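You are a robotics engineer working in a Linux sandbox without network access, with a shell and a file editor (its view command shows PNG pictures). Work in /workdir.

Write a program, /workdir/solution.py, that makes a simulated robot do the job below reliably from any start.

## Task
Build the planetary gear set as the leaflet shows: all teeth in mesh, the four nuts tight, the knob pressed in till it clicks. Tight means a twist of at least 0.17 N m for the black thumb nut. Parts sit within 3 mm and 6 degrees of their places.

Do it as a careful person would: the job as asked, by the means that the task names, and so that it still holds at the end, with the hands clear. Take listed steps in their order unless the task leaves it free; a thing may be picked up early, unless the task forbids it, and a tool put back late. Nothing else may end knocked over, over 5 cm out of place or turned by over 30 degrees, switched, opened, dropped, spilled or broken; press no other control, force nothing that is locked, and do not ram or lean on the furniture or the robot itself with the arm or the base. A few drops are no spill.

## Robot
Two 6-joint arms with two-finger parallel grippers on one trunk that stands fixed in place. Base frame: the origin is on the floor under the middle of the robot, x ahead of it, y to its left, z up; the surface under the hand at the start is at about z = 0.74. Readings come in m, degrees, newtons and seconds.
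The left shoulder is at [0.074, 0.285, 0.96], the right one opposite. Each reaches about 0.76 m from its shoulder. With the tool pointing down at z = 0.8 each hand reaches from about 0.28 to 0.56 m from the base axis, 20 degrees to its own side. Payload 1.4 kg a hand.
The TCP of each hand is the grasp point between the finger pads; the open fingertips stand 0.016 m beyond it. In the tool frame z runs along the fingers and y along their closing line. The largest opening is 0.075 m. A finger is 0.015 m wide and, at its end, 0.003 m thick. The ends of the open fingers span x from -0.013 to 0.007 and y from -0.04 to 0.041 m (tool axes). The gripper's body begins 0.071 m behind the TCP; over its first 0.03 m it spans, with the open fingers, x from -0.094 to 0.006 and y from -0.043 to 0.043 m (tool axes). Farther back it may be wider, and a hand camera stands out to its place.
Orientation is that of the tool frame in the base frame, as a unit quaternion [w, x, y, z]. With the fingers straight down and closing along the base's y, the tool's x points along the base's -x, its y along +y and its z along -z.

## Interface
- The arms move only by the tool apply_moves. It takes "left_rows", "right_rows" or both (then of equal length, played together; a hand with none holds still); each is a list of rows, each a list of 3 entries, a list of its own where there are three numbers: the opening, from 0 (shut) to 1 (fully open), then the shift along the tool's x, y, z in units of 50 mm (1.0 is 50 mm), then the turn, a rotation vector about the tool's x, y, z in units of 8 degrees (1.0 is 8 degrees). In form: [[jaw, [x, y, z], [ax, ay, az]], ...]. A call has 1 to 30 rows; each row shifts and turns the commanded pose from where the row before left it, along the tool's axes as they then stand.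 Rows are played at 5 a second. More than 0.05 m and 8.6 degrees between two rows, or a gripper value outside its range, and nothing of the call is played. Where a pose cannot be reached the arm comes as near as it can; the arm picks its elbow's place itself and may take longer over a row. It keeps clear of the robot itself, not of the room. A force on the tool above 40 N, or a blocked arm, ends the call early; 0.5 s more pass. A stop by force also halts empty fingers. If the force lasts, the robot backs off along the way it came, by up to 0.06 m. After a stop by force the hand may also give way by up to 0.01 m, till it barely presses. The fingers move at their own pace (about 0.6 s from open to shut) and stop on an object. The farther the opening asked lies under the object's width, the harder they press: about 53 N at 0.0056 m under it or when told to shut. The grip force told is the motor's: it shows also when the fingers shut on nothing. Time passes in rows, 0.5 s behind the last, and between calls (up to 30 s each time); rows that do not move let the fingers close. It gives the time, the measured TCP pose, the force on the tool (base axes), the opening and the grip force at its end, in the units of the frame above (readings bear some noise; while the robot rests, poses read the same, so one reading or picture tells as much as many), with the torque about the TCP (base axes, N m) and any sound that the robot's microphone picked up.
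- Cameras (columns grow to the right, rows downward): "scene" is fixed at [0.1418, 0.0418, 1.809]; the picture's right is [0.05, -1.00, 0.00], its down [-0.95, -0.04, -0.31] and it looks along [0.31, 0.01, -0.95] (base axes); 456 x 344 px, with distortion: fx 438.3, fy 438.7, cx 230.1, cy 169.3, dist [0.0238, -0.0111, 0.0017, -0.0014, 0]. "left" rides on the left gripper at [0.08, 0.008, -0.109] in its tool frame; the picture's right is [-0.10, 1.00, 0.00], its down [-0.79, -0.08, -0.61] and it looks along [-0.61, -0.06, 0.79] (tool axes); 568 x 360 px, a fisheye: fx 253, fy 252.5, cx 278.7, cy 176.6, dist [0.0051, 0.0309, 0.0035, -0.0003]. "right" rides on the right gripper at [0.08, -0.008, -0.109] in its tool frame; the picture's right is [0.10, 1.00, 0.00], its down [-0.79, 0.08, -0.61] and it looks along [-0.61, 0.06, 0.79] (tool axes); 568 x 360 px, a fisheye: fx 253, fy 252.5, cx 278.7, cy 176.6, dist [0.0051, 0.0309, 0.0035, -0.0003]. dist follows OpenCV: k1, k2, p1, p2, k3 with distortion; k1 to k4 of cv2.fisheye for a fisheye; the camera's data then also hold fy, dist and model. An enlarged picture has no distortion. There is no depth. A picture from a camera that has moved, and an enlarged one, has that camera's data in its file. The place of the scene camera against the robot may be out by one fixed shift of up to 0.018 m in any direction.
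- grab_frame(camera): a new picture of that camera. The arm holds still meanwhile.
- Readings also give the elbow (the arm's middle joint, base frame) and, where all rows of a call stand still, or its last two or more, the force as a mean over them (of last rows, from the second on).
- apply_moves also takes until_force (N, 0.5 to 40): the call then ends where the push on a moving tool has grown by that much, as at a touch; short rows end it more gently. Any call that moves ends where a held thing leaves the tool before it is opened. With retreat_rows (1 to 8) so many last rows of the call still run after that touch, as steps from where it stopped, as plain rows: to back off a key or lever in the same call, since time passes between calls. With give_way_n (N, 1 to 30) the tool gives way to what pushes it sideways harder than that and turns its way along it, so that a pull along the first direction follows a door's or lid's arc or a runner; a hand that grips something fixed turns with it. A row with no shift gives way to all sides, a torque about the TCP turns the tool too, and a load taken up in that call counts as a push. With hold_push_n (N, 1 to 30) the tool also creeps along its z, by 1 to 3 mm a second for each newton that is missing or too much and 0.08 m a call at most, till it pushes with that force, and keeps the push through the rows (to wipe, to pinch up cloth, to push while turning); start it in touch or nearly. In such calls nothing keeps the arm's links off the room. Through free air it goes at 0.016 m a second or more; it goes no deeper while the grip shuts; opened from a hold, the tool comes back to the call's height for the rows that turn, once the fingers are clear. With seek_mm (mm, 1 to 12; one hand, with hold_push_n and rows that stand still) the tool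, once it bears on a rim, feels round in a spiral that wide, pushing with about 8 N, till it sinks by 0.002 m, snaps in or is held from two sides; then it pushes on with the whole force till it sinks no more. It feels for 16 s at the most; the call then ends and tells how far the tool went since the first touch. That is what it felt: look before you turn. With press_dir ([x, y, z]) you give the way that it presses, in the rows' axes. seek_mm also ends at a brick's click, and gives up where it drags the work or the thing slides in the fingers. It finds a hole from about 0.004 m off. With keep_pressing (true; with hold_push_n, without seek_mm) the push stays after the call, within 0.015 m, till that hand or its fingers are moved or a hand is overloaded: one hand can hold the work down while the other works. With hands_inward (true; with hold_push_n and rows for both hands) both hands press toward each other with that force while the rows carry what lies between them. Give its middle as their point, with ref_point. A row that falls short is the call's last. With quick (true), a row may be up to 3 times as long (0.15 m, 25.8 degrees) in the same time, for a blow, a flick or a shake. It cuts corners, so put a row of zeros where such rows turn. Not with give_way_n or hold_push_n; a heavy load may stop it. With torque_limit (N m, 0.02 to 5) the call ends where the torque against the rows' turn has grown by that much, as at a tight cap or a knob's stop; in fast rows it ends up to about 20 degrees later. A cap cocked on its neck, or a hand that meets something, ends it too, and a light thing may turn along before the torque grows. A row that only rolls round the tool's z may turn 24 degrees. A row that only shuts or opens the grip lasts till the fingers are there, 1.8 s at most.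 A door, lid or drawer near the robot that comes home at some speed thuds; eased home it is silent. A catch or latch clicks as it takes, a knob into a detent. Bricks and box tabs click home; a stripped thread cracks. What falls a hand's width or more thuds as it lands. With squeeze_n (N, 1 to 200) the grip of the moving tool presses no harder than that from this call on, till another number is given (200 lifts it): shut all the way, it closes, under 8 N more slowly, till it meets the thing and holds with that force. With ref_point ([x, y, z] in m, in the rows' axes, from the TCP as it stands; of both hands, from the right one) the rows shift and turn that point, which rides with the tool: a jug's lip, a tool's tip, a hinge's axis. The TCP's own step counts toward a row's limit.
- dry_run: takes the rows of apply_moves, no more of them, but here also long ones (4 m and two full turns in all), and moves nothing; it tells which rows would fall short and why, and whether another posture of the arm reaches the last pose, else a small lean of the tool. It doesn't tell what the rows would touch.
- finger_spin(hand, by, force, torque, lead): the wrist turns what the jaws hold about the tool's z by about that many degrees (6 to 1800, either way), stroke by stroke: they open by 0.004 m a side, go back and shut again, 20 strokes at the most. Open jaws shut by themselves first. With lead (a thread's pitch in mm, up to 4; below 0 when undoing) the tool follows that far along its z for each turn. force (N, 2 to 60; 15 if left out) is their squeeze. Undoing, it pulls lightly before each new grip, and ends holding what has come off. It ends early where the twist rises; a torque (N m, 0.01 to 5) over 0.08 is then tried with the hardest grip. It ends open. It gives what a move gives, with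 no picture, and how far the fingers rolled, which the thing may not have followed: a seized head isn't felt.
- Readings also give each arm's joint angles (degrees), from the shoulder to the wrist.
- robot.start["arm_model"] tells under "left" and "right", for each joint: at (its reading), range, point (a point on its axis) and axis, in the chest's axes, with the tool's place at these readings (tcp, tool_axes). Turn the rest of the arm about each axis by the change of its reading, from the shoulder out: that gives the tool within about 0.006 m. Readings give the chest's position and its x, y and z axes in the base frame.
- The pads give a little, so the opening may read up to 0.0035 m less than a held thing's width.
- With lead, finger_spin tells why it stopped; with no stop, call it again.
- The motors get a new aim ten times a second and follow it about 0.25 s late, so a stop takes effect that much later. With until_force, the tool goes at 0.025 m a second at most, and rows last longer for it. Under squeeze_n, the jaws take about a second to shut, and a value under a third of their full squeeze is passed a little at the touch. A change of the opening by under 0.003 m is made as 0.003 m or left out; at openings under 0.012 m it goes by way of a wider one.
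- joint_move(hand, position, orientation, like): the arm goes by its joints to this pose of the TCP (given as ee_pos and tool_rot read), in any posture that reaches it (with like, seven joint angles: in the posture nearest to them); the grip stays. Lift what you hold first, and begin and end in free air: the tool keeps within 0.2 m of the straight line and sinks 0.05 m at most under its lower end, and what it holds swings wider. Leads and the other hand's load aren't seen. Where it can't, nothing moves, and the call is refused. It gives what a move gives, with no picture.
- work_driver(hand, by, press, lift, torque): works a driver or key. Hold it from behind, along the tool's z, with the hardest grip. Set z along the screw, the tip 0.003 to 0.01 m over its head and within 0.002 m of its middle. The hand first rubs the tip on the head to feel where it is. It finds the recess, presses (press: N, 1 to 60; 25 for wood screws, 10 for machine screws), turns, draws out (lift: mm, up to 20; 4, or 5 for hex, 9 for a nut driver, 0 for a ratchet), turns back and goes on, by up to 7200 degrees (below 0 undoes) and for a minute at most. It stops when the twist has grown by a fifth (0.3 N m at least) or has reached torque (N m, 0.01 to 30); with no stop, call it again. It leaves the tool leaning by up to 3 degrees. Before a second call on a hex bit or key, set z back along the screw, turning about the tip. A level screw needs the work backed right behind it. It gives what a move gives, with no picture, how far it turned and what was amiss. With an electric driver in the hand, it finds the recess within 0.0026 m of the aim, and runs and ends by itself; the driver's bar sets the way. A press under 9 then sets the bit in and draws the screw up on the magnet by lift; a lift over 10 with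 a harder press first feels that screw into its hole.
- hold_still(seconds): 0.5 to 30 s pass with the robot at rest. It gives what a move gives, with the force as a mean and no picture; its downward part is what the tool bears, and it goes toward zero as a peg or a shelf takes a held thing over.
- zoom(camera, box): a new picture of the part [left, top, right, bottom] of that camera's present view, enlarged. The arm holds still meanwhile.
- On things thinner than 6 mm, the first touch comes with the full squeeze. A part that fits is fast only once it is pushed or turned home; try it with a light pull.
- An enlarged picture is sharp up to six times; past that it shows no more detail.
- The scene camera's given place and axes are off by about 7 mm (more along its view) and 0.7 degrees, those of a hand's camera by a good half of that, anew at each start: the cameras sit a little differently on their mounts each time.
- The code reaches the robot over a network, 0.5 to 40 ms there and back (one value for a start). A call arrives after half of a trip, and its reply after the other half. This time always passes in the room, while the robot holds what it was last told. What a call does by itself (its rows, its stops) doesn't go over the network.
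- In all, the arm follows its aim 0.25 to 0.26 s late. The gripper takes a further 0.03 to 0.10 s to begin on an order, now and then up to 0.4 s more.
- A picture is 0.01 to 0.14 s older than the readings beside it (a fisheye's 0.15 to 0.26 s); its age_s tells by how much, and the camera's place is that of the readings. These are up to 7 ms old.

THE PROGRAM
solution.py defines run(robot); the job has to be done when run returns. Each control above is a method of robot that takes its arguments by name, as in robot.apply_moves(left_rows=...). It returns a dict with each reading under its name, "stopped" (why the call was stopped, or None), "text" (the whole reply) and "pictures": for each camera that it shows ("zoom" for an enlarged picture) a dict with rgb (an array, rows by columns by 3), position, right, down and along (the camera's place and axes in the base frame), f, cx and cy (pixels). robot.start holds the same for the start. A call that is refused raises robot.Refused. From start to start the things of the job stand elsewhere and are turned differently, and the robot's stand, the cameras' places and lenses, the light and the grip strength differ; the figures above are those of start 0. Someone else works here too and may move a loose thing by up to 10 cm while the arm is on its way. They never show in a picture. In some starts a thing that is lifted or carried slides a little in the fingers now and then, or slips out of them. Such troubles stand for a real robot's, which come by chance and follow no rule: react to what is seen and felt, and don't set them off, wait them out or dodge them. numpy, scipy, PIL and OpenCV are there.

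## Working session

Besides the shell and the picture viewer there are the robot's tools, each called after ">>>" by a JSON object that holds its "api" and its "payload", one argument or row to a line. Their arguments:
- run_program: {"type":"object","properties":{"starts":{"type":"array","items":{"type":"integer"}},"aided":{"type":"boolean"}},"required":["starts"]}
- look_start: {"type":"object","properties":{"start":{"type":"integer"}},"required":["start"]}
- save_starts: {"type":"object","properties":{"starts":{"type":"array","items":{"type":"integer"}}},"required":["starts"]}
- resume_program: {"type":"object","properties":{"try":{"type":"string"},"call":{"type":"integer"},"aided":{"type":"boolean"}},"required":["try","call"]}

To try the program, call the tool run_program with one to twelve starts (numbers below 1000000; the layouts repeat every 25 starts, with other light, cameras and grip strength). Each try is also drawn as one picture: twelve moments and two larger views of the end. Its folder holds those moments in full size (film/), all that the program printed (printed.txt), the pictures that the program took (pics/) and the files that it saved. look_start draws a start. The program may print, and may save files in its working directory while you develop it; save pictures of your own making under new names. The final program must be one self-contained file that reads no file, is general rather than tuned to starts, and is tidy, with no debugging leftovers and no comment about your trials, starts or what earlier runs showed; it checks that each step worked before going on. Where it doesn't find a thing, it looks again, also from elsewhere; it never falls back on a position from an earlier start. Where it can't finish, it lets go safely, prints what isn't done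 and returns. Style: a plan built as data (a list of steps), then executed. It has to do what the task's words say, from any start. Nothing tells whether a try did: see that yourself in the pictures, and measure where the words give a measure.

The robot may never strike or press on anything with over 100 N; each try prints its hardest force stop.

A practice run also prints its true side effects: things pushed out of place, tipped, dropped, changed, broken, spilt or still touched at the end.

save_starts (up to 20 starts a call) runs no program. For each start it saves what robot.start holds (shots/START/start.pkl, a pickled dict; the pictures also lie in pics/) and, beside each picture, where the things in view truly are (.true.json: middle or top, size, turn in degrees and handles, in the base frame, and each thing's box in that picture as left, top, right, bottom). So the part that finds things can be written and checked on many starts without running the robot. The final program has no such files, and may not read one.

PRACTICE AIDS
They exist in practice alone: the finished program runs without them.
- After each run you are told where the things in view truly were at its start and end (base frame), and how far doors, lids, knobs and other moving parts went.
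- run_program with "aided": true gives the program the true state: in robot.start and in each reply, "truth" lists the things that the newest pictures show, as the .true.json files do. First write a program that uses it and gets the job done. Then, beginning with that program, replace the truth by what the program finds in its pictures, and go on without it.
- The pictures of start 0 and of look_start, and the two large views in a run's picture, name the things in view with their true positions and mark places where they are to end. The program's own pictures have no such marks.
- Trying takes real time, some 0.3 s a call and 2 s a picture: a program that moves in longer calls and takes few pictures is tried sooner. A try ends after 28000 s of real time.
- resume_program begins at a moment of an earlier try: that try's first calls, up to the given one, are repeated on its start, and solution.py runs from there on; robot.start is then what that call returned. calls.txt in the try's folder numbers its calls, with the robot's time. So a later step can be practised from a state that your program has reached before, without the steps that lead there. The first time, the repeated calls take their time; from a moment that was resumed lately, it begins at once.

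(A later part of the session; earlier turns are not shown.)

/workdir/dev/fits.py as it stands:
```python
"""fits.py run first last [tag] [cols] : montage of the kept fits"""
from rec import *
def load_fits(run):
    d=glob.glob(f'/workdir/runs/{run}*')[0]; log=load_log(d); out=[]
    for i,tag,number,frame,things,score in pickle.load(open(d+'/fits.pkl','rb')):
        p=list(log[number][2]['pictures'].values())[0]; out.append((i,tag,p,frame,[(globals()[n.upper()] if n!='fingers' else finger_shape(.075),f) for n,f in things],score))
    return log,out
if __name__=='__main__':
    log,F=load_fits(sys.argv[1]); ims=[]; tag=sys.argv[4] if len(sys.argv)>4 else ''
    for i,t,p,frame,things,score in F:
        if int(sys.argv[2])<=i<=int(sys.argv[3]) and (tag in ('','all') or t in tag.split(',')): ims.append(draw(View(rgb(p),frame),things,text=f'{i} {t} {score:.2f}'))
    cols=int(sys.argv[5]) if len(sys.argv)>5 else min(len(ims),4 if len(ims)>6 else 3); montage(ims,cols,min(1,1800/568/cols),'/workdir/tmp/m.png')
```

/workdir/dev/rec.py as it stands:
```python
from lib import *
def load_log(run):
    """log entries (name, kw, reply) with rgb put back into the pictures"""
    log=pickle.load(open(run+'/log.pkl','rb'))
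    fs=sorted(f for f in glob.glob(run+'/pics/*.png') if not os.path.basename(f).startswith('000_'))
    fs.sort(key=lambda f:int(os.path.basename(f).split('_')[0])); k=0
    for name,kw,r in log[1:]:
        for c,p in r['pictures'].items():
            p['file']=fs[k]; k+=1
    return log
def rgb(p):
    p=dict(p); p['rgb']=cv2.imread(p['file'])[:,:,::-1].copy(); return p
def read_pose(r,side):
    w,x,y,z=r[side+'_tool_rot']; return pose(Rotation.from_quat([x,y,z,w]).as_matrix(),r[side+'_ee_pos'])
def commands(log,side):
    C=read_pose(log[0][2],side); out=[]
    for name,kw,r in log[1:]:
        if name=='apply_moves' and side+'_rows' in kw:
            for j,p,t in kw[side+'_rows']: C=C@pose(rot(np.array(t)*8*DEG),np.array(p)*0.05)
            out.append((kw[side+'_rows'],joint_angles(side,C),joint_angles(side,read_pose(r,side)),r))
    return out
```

>>> {"api": "run_program", "payload": {
  "starts": [0,2]
}}

```text
start 0: the program ran to its end; ended at 344 s after 206 calls; force stops 0; side effects: gears bush2 is still touched; picture: runs/016_start0/film.png
truly, at the start (base frame, m): gear base middle [0.513, -0.01, 0.769], turned -9.0 degrees; ring gear middle [0.421, 0.398, 0.754], turned -142.0 degrees; sun gear middle [0.508, 0.169, 0.758], turned 133.0 degrees; cross bridge middle [0.527, 0.249, 0.751], turned 91.0 degrees; brass bushing middle [0.497, -0.128, 0.759], turned 106.0 degrees; planet gear middle [0.555, -0.162, 0.758], turned -90.0 degrees; brass bushing middle [0.598, -0.144, 0.753], turned 33.0 degrees; planet gear middle [0.582, -0.223, 0.758], turned -21.0 degrees; brass bushing middle [0.524, -0.392, 0.759], turned -174.0 degrees; planet gear middle [0.586, -0.298, 0.758], turned -154.0 degrees; brass bushing middle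 [0.479, -0.219, 0.759], turned 120.0 degrees; planet gear middle [0.569, -0.369, 0.758], turned 11.0 degrees; black thumb nut middle [0.459, -0.157, 0.753], turned 65.0 degrees; black thumb nut middle [0.444, -0.276, 0.753], turned 93.0 degrees; black thumb nut middle [0.497, -0.271, 0.753], turned -51.0 degrees; black thumb nut middle [0.481, -0.429, 0.75], turned 123.0 degrees
truly, at the end (base frame, m): gear base middle [0.316, -0.012, 0.769], turned -69.0 degrees; ring gear middle [0.316, -0.011, 0.762], turned 148.0 degrees; sun gear middle [0.508, 0.169, 0.758], turned 133.0 degrees; cross bridge middle [0.527, 0.249, 0.751], turned 91.0 degrees; brass bushing middle [0.311, 0.024, 0.767], turned 87.0 degrees; planet gear middle [0.545, -0.167, 0.758], turned -88.0 degrees; brass bushing middle [0.598, -0.144, 0.753], turned 33.0 degrees; planet gear middle [0.574, -0.227, 0.758], turned -18.0 degrees; brass bushing middle [0.282, 0.003, 0.818], turned -178.0 degrees; planet gear middle [0.581, -0.302, 0.758], turned -151.0 degrees; brass bushing middle [0.33, 0.021, 0.767], turned 170.0 degrees; planet gear middle [0.568, -0.374, 0.758], turned 14.0 degrees; black thumb nut middle [0.449, -0.166, 0.753], turned 68.0 degrees; black thumb nut middle [0.439, -0.286, 0.753], turned 96.0 degrees; black thumb nut middle [0.491, -0.279, 0.753], turned -48.0 degrees; black thumb nut middle [0.482, -0.438, 0.75], turned 121.0 degrees
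solution.py:1611: RuntimeWarning: invalid value encountered in arccos
  note(" grasp", arm.side, grasp.purpose.name, "lean", np.arccos(-(thing.frame @ grasp.grip)[2, 2]) / DEG, "in part", np.arccos(-grasp.grip[2, 2]) / DEG, "open", grasp.opening / MM)  #dev
Traceback (most recent call last):
  File "solution.py", line 1822, in run
    _main(rec)
    ~~~~~^^^^^
  File "solution.py", line 1747, in experiment
    b.fit_part(step); checkpoint(b)
    ~~~~~~~~~~^^^^^^
  File "solution.py", line 1719, in fit_part
    seat, opening = self.line_up(arm, step)
                    ~~~~~~~~~~~~^^^^^^^^^^^
  File "solution.py", line 1654, in line_up
    raise Trouble("the base is not where it was")
<run_path>.Trouble: the base is not where it was

calls 207 wall 405 cpu 80

start 2: the program ran to its end; ended at 206 s after 108 calls; force stops 0; side effects: gears ring is still touched; picture: runs/016_start2/film.png
truly, at the start (base frame, m): gear base middle [0.484, 0.109, 0.769], turned -88.0 degrees; ring gear middle [0.481, 0.494, 0.754], turned -33.0 degrees; sun gear middle [0.439, 0.279, 0.758], turned 105.0 degrees; cross bridge middle [0.575, 0.303, 0.751], turned -154.0 degrees; brass bushing middle [0.431, -0.111, 0.759], turned 156.0 degrees; planet gear middle [0.532, -0.021, 0.758], turned -1.0 degrees; brass bushing middle [0.492, -0.305, 0.759], turned -74.0 degrees; planet gear middle [0.512, -0.1, 0.758], turned -78.0 degrees; brass bushing middle [0.428, -0.158, 0.759], turned -79.0 degrees; planet gear middle [0.555, -0.206, 0.758], turned -68.0 degrees; brass bushing middle [0.491, -0.278, 0.759], turned -90.0 degrees; planet gear middle [0.545, -0.311, 0.758], turned 118.0 degrees; black thumb nut middle [0.565, -0.07, 0.753], turned -143.0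 degrees; black thumb nut middle [0.434, -0.041, 0.753], turned -70.0 degrees; black thumb nut middle [0.442, -0.231, 0.753], turned -145.0 degrees; black thumb nut middle [0.451, -0.284, 0.753], turned 86.0 degrees
truly, at the end (base frame, m): gear base middle [0.313, 0.009, 0.769], turned -99.0 degrees; ring gear middle [0.481, 0.496, 0.774], turned -32.0 degrees; sun gear middle [0.439, 0.28, 0.758], turned 105.0 degrees; cross bridge middle [0.575, 0.304, 0.751], turned -154.0 degrees; brass bushing middle [0.431, -0.111, 0.759], turned 156.0 degrees; planet gear middle [0.532, -0.021, 0.758], turned -1.0 degrees; brass bushing middle [0.492, -0.305, 0.759], turned -74.0 degrees; planet gear middle [0.512, -0.1, 0.758], turned -78.0 degrees; brass bushing middle [0.428, -0.158, 0.759], turned -79.0 degrees; planet gear middle [0.555, -0.206, 0.758], turned -68.0 degrees; brass bushing middle [0.491, -0.278, 0.759], turned -90.0 degrees; planet gear middle [0.545, -0.311, 0.758], turned 118.0 degrees; black thumb nut middle [0.565, -0.07, 0.753], turned -143.0 degrees; black thumb nut middle [0.434, -0.041, 0.753], turned -70.0 degrees; black thumb nut middle [0.442, -0.231, 0.753], turned -145.0 degrees; black thumb nut middle [0.451, -0.284, 0.753], turned 86.0 degrees
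Traceback (most recent call last):
  File "solution.py", line 1822, in run
    _main(rec)
    ~~~~~^^^^^
  File "solution.py", line 1747, in experiment
    b.fit_part(step); checkpoint(b)
    ~~~~~~~~~~^^^^^^
  File "solution.py", line 1719, in fit_part
    seat, opening = self.line_up(arm, step)
                    ~~~~~~~~~~~~^^^^^^^^^^^
  File "solution.py", line 1647, in line_up
    raise Trouble(f"the {step.shape.name} sits badly in the fingers")
<run_path>.Trouble: the ring sits badly in the fingers

calls 109 wall 211 cpu 51
```

```bash
cd /workdir && export OMP_NUM_THREADS=1 OPENBLAS_NUM_THREADS=1 && sed -n '/calibrated/,$p' runs/016_start0/notes.txt; echo; sed -n '/calibrated/,$p' runs/016_start2/notes.txt; cd dev; python fits.py 016_start0 128 210 all 6
```

```text
77 calibrated [0.4 0.8 0.5 0.2 0.1 0.2]
95 CHECKPOINT 0 built
95 STEP 0 ring
98   seen ring 0.71 tilt 1.16 [410.1 404.0 753.8] moved [-1.1 -0.4 0.8]
98  grasp left fit lean nan in part 0.00 open 30.50
100   seen ring 0.72 tilt 1.00 [410.2 403.0 753.1] moved [0.1 -1.0 -0.6]
101   down [1.2 -2.0 1.0 -0.2 -0.1 0.1]
105   grip [-0.7 0.2 2.2 -0.4 0.2 0.2] width 13.70
108   held 0.71 [-1.9 -1.5 -1.0 -0.5 0.7 -1.6]
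109   base 0.67 [-0.2 2.4 0.9 0.0 0.1 90.1]
109  miss [1.4 6.3 -1.3 -0.8 -0.3 0.0]
113   base 0.63 [-0.4 -0.2 0.6 0.3 -0.2 -0.0]
113  miss [1.1 -2.3 0.8 -0.4 -0.8 -0.0]
116   base 0.68 [0.2 -0.2 0.7 0.2 -0.1 -0.2]
116  miss [-0.2 -0.2 1.2 0.0 -0.5 -0.0]
117  lower 0.00 at 2.48 [-0.3 0.4 -0.1 0.4 -0.0] [0.9, -0.3, 5.5]
118   nudge (0, 0, 0) at 2.26 [-0.7 0.3 0.1 0.4 -0.1]
120   nudge (1.5, 0, 5) at 1.78 [-0.5 0.7 0.1 0.3 -0.1]
125   base 0.54 [-0.1 0.0 1.3 -0.2 0.1 0.3]
126  placed 0.66 [0.3 0.7 0.8 0.2 0.0 10.2]
126 CHECKPOINT 1 built
126 STEP 1 bushing
129   seen bushing 0.79 tilt 0.58 [461.6 -227.3 758.3] moved [-2.5 1.4 0.3]
129  grasp right fit lean nan in part 0.00 open 28.30
131   seen bushing 0.92 tilt 0.93 [461.9 -227.0 756.7] moved [0.4 0.3 -1.6]
132   down [-0.4 0.1 1.2 0.3 0.0 0.1]
133   grip [0.9 0.7 2.3 0.4 -0.3 -0.3] width 11.20
136   held 0.84 [-2.2 -0.0 -0.9 0.0 0.3 -0.0]
137   base 0.53 [0.1 -1.8 1.8 0.2 0.1 -0.1]
137  miss [-0.2 -4.4 -1.0 0.4 -0.2 -0.0]
141   base 0.53 [-0.3 -0.4 1.8 0.2 0.1 0.2]
141  miss [0.6 0.6 -0.5 0.3 0.1 -0.0]
142  lower 38.00 at 42.51 [0.0 -0.1 -0.2 0.3 -0.2] [0.2, 1.4, 5.5]
143   nudge (0, 0, 0) at 42.76 [0.2 0.0 -0.1 0.3 -0.2]
145   nudge (1.5, 0, 5) at 42.09 [-0.8 -0.9 -0.1 0.4 -0.2]
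147   nudge (-1.5, 0, -5) at 29.83 [0.7 1.2 0.1 0.5 -0.3]
149  lower 0.00 at -0.70 [0.9 1.4 0.3 0.3 -0.3] [0.5, -0.3, 0.6]
154   base 0.53 [1.0 0.0 2.5 0.1 0.0 -0.1]
155  placed 0.83 [-0.5 0.4 1.7 -0.5 0.6 3.7]
155 CHECKPOINT 2 built
155 STEP 2 bushing
157   seen bushing 0.83 tilt 0.35 [476.9 -133.7 758.3] moved [-1.9 2.5 0.3]
157  grasp right fit lean 0.00 in part 0.00 open 28.30
159   seen bushing 0.93 tilt 0.53 [477.1 -133.7 758.1] moved [0.2 -0.0 -0.1]
160   down [0.2 1.0 -0.3 0.2 -0.2 0.1]
164   grip [-0.2 0.5 0.7 0.1 -0.3 0.0] width 11.20
167   held 0.92 [-0.4 0.0 0.8 -0.2 0.9 0.1]
168   base 0.69 [0.4 0.3 0.9 0.1 -0.1 80.2]
168  miss [5.4 3.3 -4.5 -0.5 -1.5 -0.0]
172   base 0.67 [-0.7 0.6 1.4 0.1 -0.2 80.1]
172  miss [3.1 5.4 0.5 0.2 -0.0 0.0]
176   base 0.66 [0.0 -0.5 0.9 -0.0 -0.2 70.0]
176  miss [9.7 7.2 0.8 0.1 -0.1 0.0]
180   base 0.62 [-0.3 -0.3 1.7 -0.0 -0.1 79.9]
180  miss [6.2 3.1 -0.1 0.2 -0.3 0.0]
184   base 0.61 [0.4 0.3 1.1 -0.0 -0.2 79.9]
184  miss [5.6 0.8 -0.6 -0.2 -0.4 -0.0]
188  lower 38.00 at 36.09 [0.8 0.6 0.1 0.1 -0.0] [0.3, 0.6, 0.4]
189  lower 0.00 at -1.43 [0.3 0.1 0.1 0.1 -0.1] [0.6, 1.0, 2.2]
194   base 0.56 [-0.1 0.7 1.1 -0.2 -0.1 59.9]
195  placed 0.54 [-0.2 0.0 0.8 -0.5 -0.3 -3.0]
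195 CHECKPOINT 3 built
195 STEP 3 bushing
197   seen bushing 0.81 tilt 0.91 [515.6 -399.9 758.9] moved [-0.4 2.4 0.9]
197  grasp right fit lean 7.50 in part 7.50 open 28.30
199   seen bushing 0.95 tilt 0.85 [514.9 -398.7 758.0] moved [-0.7 1.3 -0.9]
200   down [-0.0 1.1 0.4 0.1 -0.2 0.2]
202   grip [-0.4 -0.2 0.9 -0.3 -0.0 -0.2] width 11.20
205   held 0.95 [-0.3 -0.0 0.3 -0.2 0.1 0.1]
206   base 0.51 [0.5 -0.5 0.2 -0.1 -0.1 89.9]

79 calibrated [0.3 0.4 0.8 0.2 0.2 0.2]
97 CHECKPOINT 0 built
97 STEP 0 ring
100   seen ring 0.75 tilt 1.52 [481.2 499.5 753.4] moved [2.2 2.2 0.4]
100  grasp left fit lean 0.00 in part 0.00 open 30.50
102   seen ring 0.75 tilt 1.61 [481.4 498.0 755.5] moved [0.2 -1.5 2.1]
103   down [1.8 -1.6 0.9 -0.1 -0.3 -0.1]
107   grip [2.6 0.3 2.1 0.3 -0.1 -0.4] width 14.30
```

View /workdir/tmp/m.png

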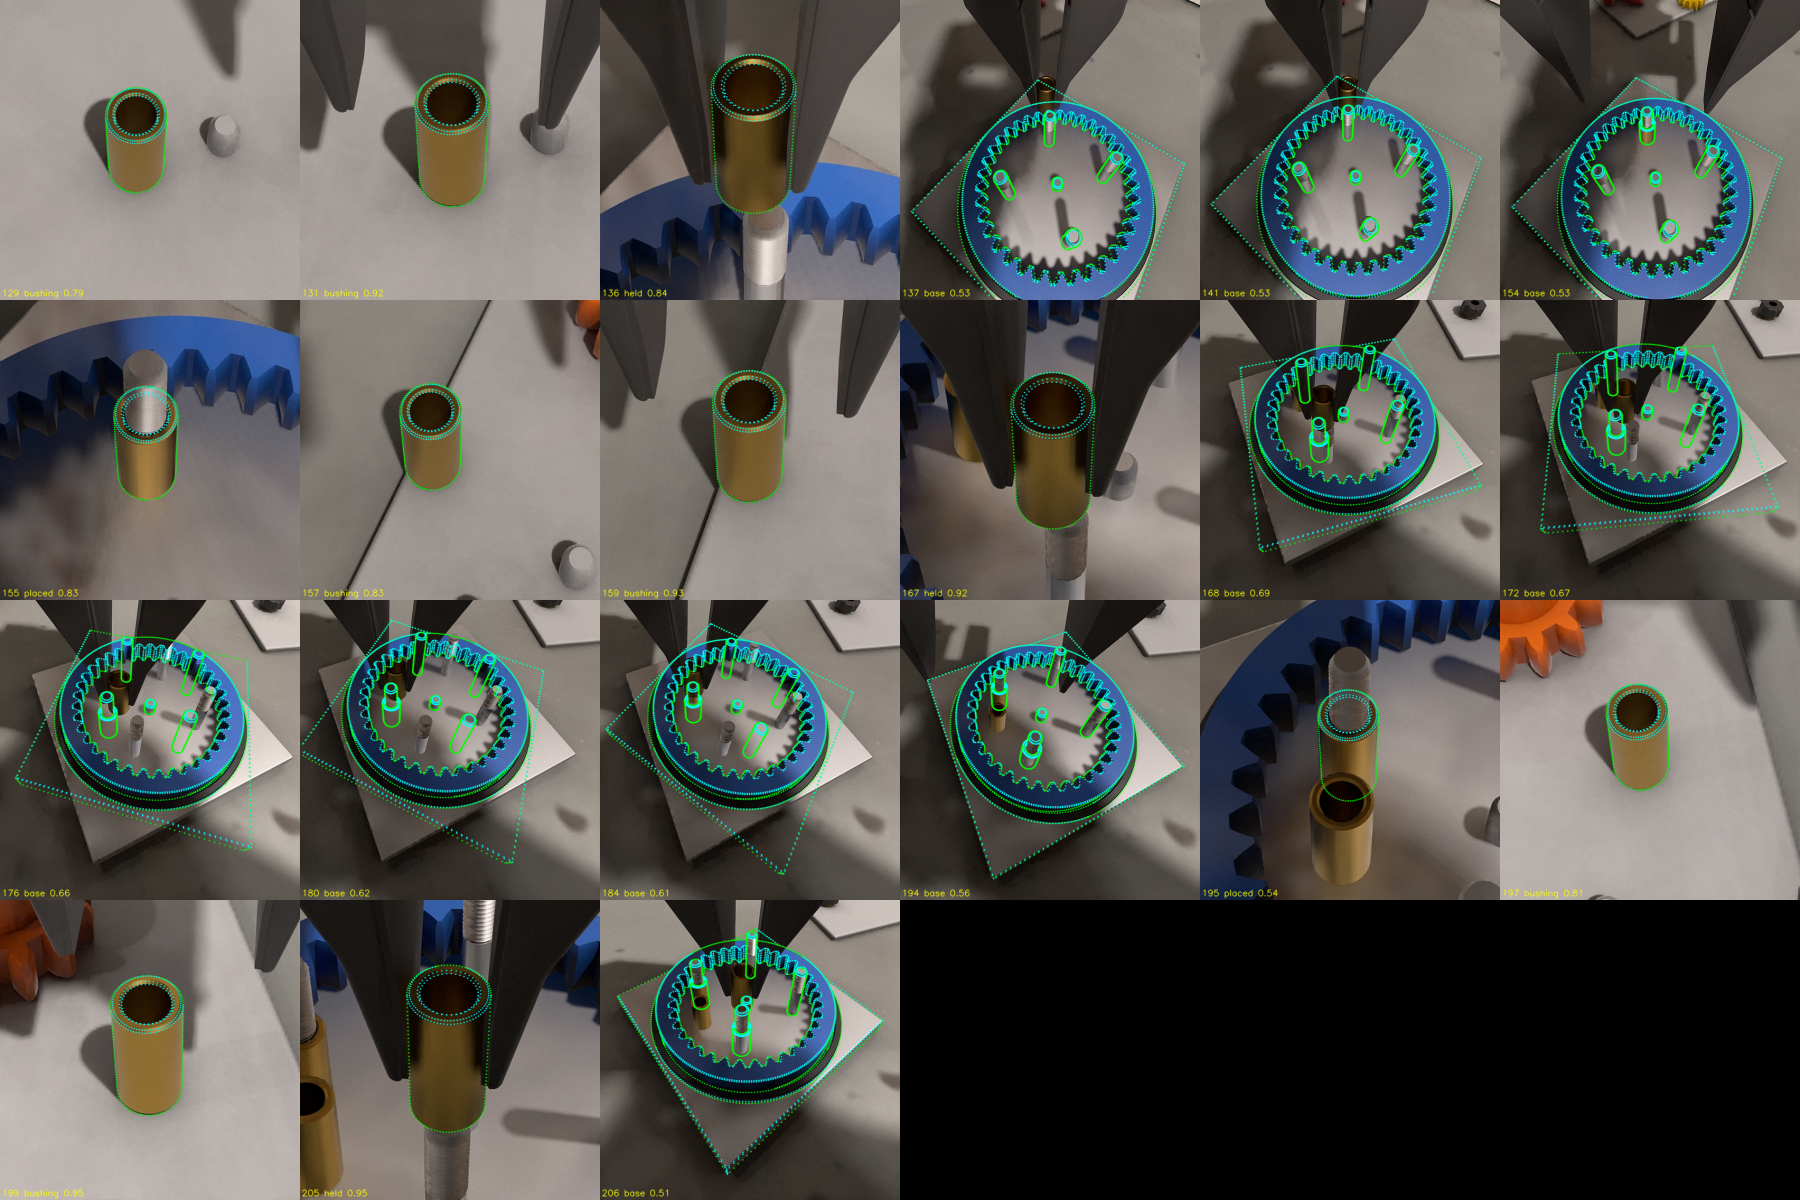

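```bash
cd /workdir; wc -l src/* exp/* dev/*.py; cat src/10_geometry.py src/20_shapes.py
```

```text
   120 src/10_geometry.py
   232 src/20_shapes.py
   378 src/30_vision.py
   262 src/40_arm.py
   137 src/50_bench.py
    53 src/60_moves.py
    99 src/65_grasps.py
   453 src/70_builder.py
     2 src/90_run.py
    30 exp/e1.py
    48 exp/e2.py
    34 exp/e3.py
     9 exp/e4.py
    95 dev/base.py
     9 dev/build.py
    11 dev/calls.py
    11 dev/data.py
    12 dev/data2.py
    41 dev/dims.py
    12 dev/fits.py
    80 dev/harness.py
    11 dev/joints.py
    32 dev/kin.py
    56 dev/kinerr.py
    11 dev/ld.py
    23 dev/lib.py
    16 dev/montage.py
    12 dev/offline.py
   186 dev/old_shapes.py
    49 dev/opt_shapes.py
    21 dev/rec.py
    16 dev/recal.py
    28 dev/t_backlash.py
    21 dev/t_backlash2.py
    18 dev/t_base.py
    19 dev/t_basedim.py
    34 dev/t_cal.py
    15 dev/t_dims2.py
    49 dev/t_finger.py
     7 dev/t_lag.py
    27 dev/t_leaf.py
     6 dev/t_look.py
    16 dev/t_plan.py
     8 dev/t_pull.py
    13 dev/t_rec.py
    14 dev/t_rec2.py
    23 dev/t_shapes.py
    22 dev/t_spots.py
    15 dev/t_tri.py
  2896 total
"""Builds the planetary gear set of the leaflet with two soft arms and their hand cameras.

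Every part is found by its colour, measured by fitting a solid model to enlarged
pictures, carried to the base, lined up there by sight and seated by touch.
"""
from copy import copy
from dataclasses import dataclass, field
from functools import cached_property, lru_cache
from itertools import combinations, compress, product

import cv2
import numpy as np
from scipy.ndimage import maximum_filter1d
from scipy.optimize import least_squares
from scipy.spatial.transform import Rotation

DEG = np.pi / 180
MM = 1e-3
UP = np.array([0.0, 0.0, 1.0])
TABLE = 0.74


# ---------------------------------------------------------------- geometry

def rot(vector):
    return cv2.Rodrigues(np.array(vector, float).reshape(3))[0]


def rotvec(matrix):
    return Rotation.from_matrix(matrix).as_rotvec()


def rx(angle):
    c, s = np.cos(angle), np.sin(angle)
    return np.array([[1, 0, 0], [0, c, -s], [0, s, c]])


def ry(angle):
    c, s = np.cos(angle), np.sin(angle)
    return np.array([[c, 0, s], [0, 1, 0], [-s, 0, c]])


def rz(angle):
    c, s = np.cos(angle), np.sin(angle)
    return np.array([[c, -s, 0], [s, c, 0], [0, 0, 1]])


def pose(rotation=np.eye(3), position=(0, 0, 0)):
    out = np.eye(4)
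    out[:3, :3], out[:3, 3] = rotation, position
    return out


def inverse(frame):
    return pose(frame[:3, :3].T, -frame[:3, :3].T @ frame[:3, 3])


def carry(frame, points):
    return np.asarray(points) @ frame[:3, :3].T + frame[:3, 3]


def shifted(frame, offset):
    return pose(frame[:3, :3], frame[:3, 3] + offset)


def turned(frame, rotation, pivot):
    return pose(rotation @ frame[:3, :3], pivot + rotation @ (frame[:3, 3] - pivot))


def blend(first, second, share):
    turn = rotvec(second[:3, :3] @ first[:3, :3].T)
    return pose(rot(turn * share) @ first[:3, :3], first[:3, 3] + share * (second[:3, 3] - first[:3, 3]))


def difference(first, second, point=(0, 0, 0)):
    """The shift of a point of the second frame, and the turn, that take it to the first."""
    return np.r_[carry(first, point) - carry(second, point), rotvec(first[:3, :3] @ second[:3, :3].T)]


def norm(vectors):
    return np.linalg.norm(vectors, axis=-1)


def unit(vectors):
    return vectors / np.maximum(norm(vectors), 1e-12)[..., None]


def angle_between(first, second):
    return float(np.arccos(np.clip(unit(first) @ unit(second), -1, 1)))


def swing(first, second):
    """The least rotation that takes one direction into another."""
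    axis = np.cross(first, second)
    if norm(axis) < 1e-9:
        axis = np.cross(first, [0.6, 0.8, 0.1])
    return rot(unit(axis) * angle_between(first, second))


def heading(vector):
    return float(np.arctan2(vector[1], vector[0]))


def flat(angle):
    return np.array([np.cos(angle), np.sin(angle), 0.0])


def wrap(angle, period=2 * np.pi):
    return (angle + period / 2) % period - period / 2


def tilt(frame):
    return angle_between(frame[:3, 2], UP)


def spin(frame):
    """The turn of a part about its own axis, once it is stood upright."""
    return heading(swing(frame[:3, 2], UP) @ frame[:3, 0])


# ---------------------------------------------------------------- solid models (sizes in mm)

def circle(radius, count):
    angles = np.arange(count) * 2 * np.pi / count
    return np.c_[np.cos(angles), np.sin(angles)] * np.reshape(radius, (-1, 1))


def lobed(radius, depth, lobes, count):
    return circle(radius - depth / 2 * (1 - np.cos(np.arange(count) * 2 * np.pi * lobes / count)), count)


def toothed(flank, teeth, narrow=0.0, inset=0.0):
    """An outline with a tooth on the x axis; flank lists (radius, half width) from the inside out."""
    radii, widths = np.array(flank, float).T
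    half = np.arcsin((widths - narrow) / radii)
    radii = radii - inset * np.linspace(0, 1, len(radii))
    angles = (np.r_[-half, half[::-1]] + np.arange(teeth)[:, None] * 2 * np.pi / teeth).ravel()
    return np.c_[np.cos(angles), np.sin(angles)] * np.tile(np.r_[radii, radii[::-1]], teeth)[:, None]


def oblong(half_x, half_y, count=32):
    corners = np.array([[1, -1], [1, 1], [-1, 1], [-1, -1], [1, -1]]) * [half_x, half_y]
    return np.vstack([np.linspace(a, b, count // 4, endpoint=False) for a, b in zip(corners, corners[1:])])


def thinned(points, spacing):
    return points[np.unique(np.round(points / spacing) @ [1, 1e4, 1e8], return_index=True)[1]]


class Piece:
    """A solid between an outer and an inner stack of outlines, each given as (height, outline or radius)."""

    def __init__(self, colour, outer, inner=None, count=32, at=(0, 0), edges=True):
        self.colour, self.at = colour, np.array([at[0], at[1], 0.0]) * MM
        solid, inner = inner is None, inner or [(outer[0][0], 0.01), (outer[-1][0], 0.01)]
        stacks = [[(z, circle(r, count) if np.isscalar(r) else r) for z, r in s] for s in (outer, inner)]
        self.low, self.high = outer[0][0] * MM, outer[-1][0] * MM
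        self.radius = max(norm(outline).max() for _, outline in stacks[0]) * MM
        self.outer, self.inner = (self.tabulate(stack) for stack in stacks)
        self.inner -= solid
        loop = stacks[0] + stacks[1][::-1]
        self.mesh = np.array([np.c_[outline, np.full(len(outline), z)] for z, outline in loop]) * MM + self.at
        self.edges = self.trace() if edges else None

    def tabulate(self, stack):
        heights = np.array([z for z, _ in stack]) + np.arange(len(stack)) * 1e-6
        table = []
        for z in (self.low + (np.arange(48) + 0.5) / 48 * (self.high - self.low)) / MM:
            k = np.clip(np.searchsorted(heights, z), 1, len(stack) - 1)
            share = (z - heights[k - 1]) / (heights[k] - heights[k - 1])
            line = stack[k - 1][1] * (1 - share) + stack[k][1] * share
            table.append(np.interp((np.arange(720) + 0.5) * np.pi / 360 - np.pi, np.arctan2(line[:, 1], line[:, 0]),
                                   norm(line), period=2 * np.pi))
        return np.array(table) * MM

    def trace(self):
        """Sample points on the mesh edges, with tangent, both face normals and the length they stand for."""
        here = self.mesh
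        beside, above = np.roll(here, -1, 1), np.roll(here, -1, 0)
        faces = unit(np.cross(beside - above, np.roll(above, -1, 1) - here))
        start = np.vstack([here.reshape(-1, 3)] * 2)
        end = np.vstack([beside.reshape(-1, 3), above.reshape(-1, 3)])
        first = np.vstack([faces.reshape(-1, 3)] * 2)
        second = np.vstack([np.roll(faces, 1, 0).reshape(-1, 3), np.roll(faces, 1, 1).reshape(-1, 3)])
        length = norm(end - start)
        keep = (length > 0.05 * MM) & ((first * second).sum(1) < 0.9999) & (norm((end - self.at)[:, :2]) > 0.1 * MM)
        parts = np.where(keep, np.ceil(length / (0.7 * MM + self.radius / 40)), 0).astype(int)
        index = np.repeat(np.arange(len(start)), parts)
        share = (np.arange(len(index)) - np.repeat(np.cumsum(parts) - parts, parts) + 0.5) / parts[index]
        along = (end - start)[index]
        return (start[index] + along * share[:, None], unit(along), first[index], second[index],
                length[index] / parts[index])

    def join(self, others):
        """Drops the edges that lie flush with other pieces or inside them."""
        points, _, first, second, _ = self.edges
        filled = sum(np.any([other.gap(points + 0.3 * MM * way) < 0 for other in others], 0)
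                     for way in (first - second, second - first, first + second))
        self.edges = tuple(column[filled % 2 == 0] for column in self.edges)

    def skin(self, spacing):
        """Points all over the surface, no farther apart than the spacing."""
        points = []
        for low, high in zip(self.mesh, np.roll(self.mesh, -1, 0)):
            rungs = np.linspace(low, high, int(norm(high - low).max() / spacing) + 2)
            beside = np.roll(rungs, -1, 1)
            points.append(np.linspace(rungs, beside, int(norm(beside - rungs).max() / spacing) + 1, False).reshape(-1, 3))
        return thinned(np.vstack(points), spacing * 0.6)

    def gap(self, points):
        """About how far each point is from the piece; below 0 it is inside."""
        local = points - self.at
        row = np.clip(((local[..., 2] - self.low) / (self.high - self.low) * 48).astype(int), 0, 47)
        column = ((np.arctan2(local[..., 1], local[..., 0]) + np.pi) * 360 / np.pi).astype(int) % 720
        radius = np.hypot(local[..., 0], local[..., 1])
        return np.maximum(np.maximum(radius - self.outer[row, column], self.inner[row, column] - radius),
                          np.maximum(self.low - local[..., 2], local[..., 2] - self.high))

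    def hit(self, eye, rays):
        """How far each ray goes until it meets the piece."""
        start = eye - self.at
        square = (rays[:, :2] ** 2).sum(1) + 1e-12
        middle = -(rays[:, :2] @ start[:2]) / square
        half = np.sqrt(np.maximum(middle ** 2 - (start[:2] @ start[:2] - self.radius ** 2) / square, 0))
        slab = (np.array([[self.low], [self.high]]) - start[2]) / (rays[:, 2] + 1e-12)
        near = np.maximum(np.maximum(middle - half, slab.min(0)), 0)
        far = np.minimum(middle + half, slab.max(0))
        distance = np.full(len(rays), np.inf)
        some = np.flatnonzero(far > near)
        if len(some):
            steps = near[some, None] + (far - near)[some, None] * (np.arange(20) + 0.3) / 20
            inside = self.gap(eye + rays[some, None] * steps[..., None]) < 0
            distance[some] = np.where(inside, steps, np.inf).min(1)
        return distance


@dataclass(eq=False)
class Shape:
    """A part's model. Its frame has z along the axis and the origin in the underside."""
    name: str
    colour: str
    pieces: list
    period: float = 0.0
    riders: tuple = ()

    def __post_init__(self):
        points = np.vstack([piece.mesh.reshape(-1, 3) for piece in self.pieces])
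        self.height, self.radius = points[:, 2].max(), norm(points[:, :2]).max()
        self.middle = UP * self.height / 2
        self.size = np.hypot(2 * self.radius, self.height)
        self.points = thinned(points, self.size / 16)
        for piece in self.pieces:
            others = [other for other in self.pieces if other is not piece and other.colour == piece.colour]
            if others and piece.edges:
                piece.join(others)

    @cached_property
    def skin(self):
        return np.vstack([piece.skin(1.2 * MM) for piece in self.pieces])

    def carrying(self, riders):
        """This model with others, given as (shape, frame), fixed to it."""
        loaded = copy(self)
        loaded.riders = riders
        return loaded


def post(low, high, radius, foot=0.0, head=0.0):
    """A round stack of outlines whose radius is less by foot and by head at its ends."""
    stack = [(low, radius - foot), (low + abs(foot), radius), (high - abs(head), radius), (high, radius - head)]
    return list(dict.fromkeys(stack))


def fluted(low, high, radius, depth, lobes, bevel):
    full, end = lobed(radius, depth, lobes, 6 * lobes), lobed(radius - bevel, depth, lobes, 6 * lobes)
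    return [(low, end), (low + bevel, full), (high - bevel, full), (high, end)]


def gear_shape(name, colour, bore):
    flank = [(14.75, 1.9), (17.37, 2.3), (18.9, 1.7), (20.4, 0.87)]
    full, ridge = toothed(flank, 12), toothed(flank, 12, 0.4, 0.95)
    mouth, hole = (toothed([(r, r * share) for share in (0.22, 0.16, 0.1, 0.04)], 12) for r in (bore + 1, bore))
    return Shape(name, colour, [Piece(colour, [(0, ridge), (1.95, full), (10.05, full), (12, ridge)], [(0, mouth), (1, hole), (12, hole)]),
                                Piece(colour, post(12, 24, 11, 0, 0.6), post(12, 24, bore, 0, -1), 48)], 30 * DEG)


def ring_shape():
    """The ring has a gap between two teeth on its x axis."""
    full, ridge = toothed([(51.5, 3.4), (57.0, 0.85)], 36), toothed([(52.4, 4.0), (57.0, 1.45)], 36)
    wall = [(z, toothed([(r, r * 0.0654), (r, r * 0.0218)], 36)) for z, r in post(0, 16, 66, 0.5, 0.5)]
    return Shape("ring", "blue", [Piece("blue", wall, [(0, ridge), (1.9, full), (14.1, full), (16, ridge)])], 10 * DEG)


def bridge_shape():
    spots = [36 * flat(k * np.pi / 2)[:2] for k in range(4)]
    eyes = [Piece("green", post(0, 10, 11, 0.6, 0.6), post(0, 10, 4.5, -1, -1), at=spot) for spot in spots]
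    arms = [Piece("green", [(z, oblong(*(size + r))) for z, r in post(0, 10, 0, 0.6, 0.6)], at=spot * 0.55)
            for spot, size in zip(spots, np.array([(8.5, 6.5), (6.5, 8.5)] * 2))]
    return Shape("bridge", "green", [Piece("green", post(0, 10, 14.5, 0.6, 0.6), post(0, 10, 8, -1, -1))] + eyes + arms, 90 * DEG)


def base_shape():
    plate = [(0, oblong(75, 75, 64)), (PLATE - 0.5, oblong(75, 75, 64)), (PLATE, oblong(74.5, 74.5, 64))]
    rim = Piece("black", post(PLATE, PLATE + 2.9, 72.6), post(PLATE, PLATE + 2.9, 67.2), 120)
    studs = [Piece("steel", post(PLATE, STUD_TOP, 4, 0, 1), count=24, at=spot / MM) for spot in STUDS]
    return Shape("base", "black", [Piece("grey", plate, count=64), rim, Piece("steel", post(PLATE, PLATE + 10, 4, 0, 1), count=24)] + studs,
                 90 * DEG)


@lru_cache
def finger_shape(width):
    """Both fingers in the tool's frame."""
    sections = [(-56, 5, -80, 24), (-29, 4.7, -38.8, 13.5), (-10, 6.2, -26.3, 5.9), (7, 5.3, -15.2, 3.9),
                (14.5, 5.2, -7.6, 2.55), (16, 3.5, -6.3, 1.8)]
    pieces = []
    for side in (1, -1):
        stack = [(z, oblong((front - back) / 2, thick / 2, 48) + [(front + back) / 2, side * (thick / 2 - 0.9)])
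                 for z, front, back, thick in sections]
        for part, edges in ((stack[:2], False), (stack[1:3], True), (stack[2:], True)):
            pieces.append(Piece("dark", part, count=48, at=(0, side * (width / MM / 2 + 0.9)), edges=edges))
    shape = Shape("fingers", "dark", pieces)
    shape.middle = UP * 16 * MM
    return shape


def block(low, high, spacing):
    axes = [np.linspace(a, b, int((b - a) / spacing) + 2) for a, b in zip(low, high)]
    points = np.stack(np.meshgrid(*axes), -1).reshape(-1, 3)
    return points[((points == low) | (points == high)).any(1)] * MM


FINGER_SKIN = np.vstack([piece.skin(spacing * MM) for piece, spacing in zip(finger_shape(0).pieces, (9, 6, 3))])
BODY_SKIN = np.vstack([block((-94, -50, -130), (6, 50, -71), 12), block((66, -20, -130), (94, 20, -100), 8)])


def hand_skin(*widths):
    """Points on the gripper and its camera, in the tool's frame, with the fingers at each of these openings."""
    return np.vstack([BODY_SKIN] + [(FINGER_SKIN + [0, width / 2, 0]) * [1, side, 1] for width in widths for side in (1, -1)])


PLATE, STUD_TOP = 14, 59
STUDS = [36 * MM * flat((k + 0.5) * np.pi / 2) for k in range(4)]
BASE, RING, BRIDGE = base_shape(), ring_shape(), bridge_shape()
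PLANET, SUN = gear_shape("planet", "orange", 6.5), gear_shape("sun", "yellow", 4.3)
STUD = Shape("stud", "steel", [Piece("steel", post(0, STUD_TOP, 4, 0, 1))])
BUSHING = Shape("bushing", "brass", [Piece("brass", post(0, 26, 6.17, 0.35, 0.35), post(0, 26, 4.3, -0.35, -0.35), 40)])
NUT = Shape("nut", "slate", [Piece("slate", fluted(4, 15, 12, 1.07, 10, 1.05), post(4, 15, 4.3), 60),
                             Piece("brass", post(0, 4, 8, 0.7), post(0, 4, 4.3, -0.7))], 36 * DEG)
KNOB = Shape("knob", "red", [Piece("red", fluted(41.3, 56.4, 17, 0.95, 14, 1.6), count=84),
                             Piece("red", post(0, 10, 3.8, 1.3) + post(10, 41.3, 6.9, 1))], 2 * np.pi / 14)
```

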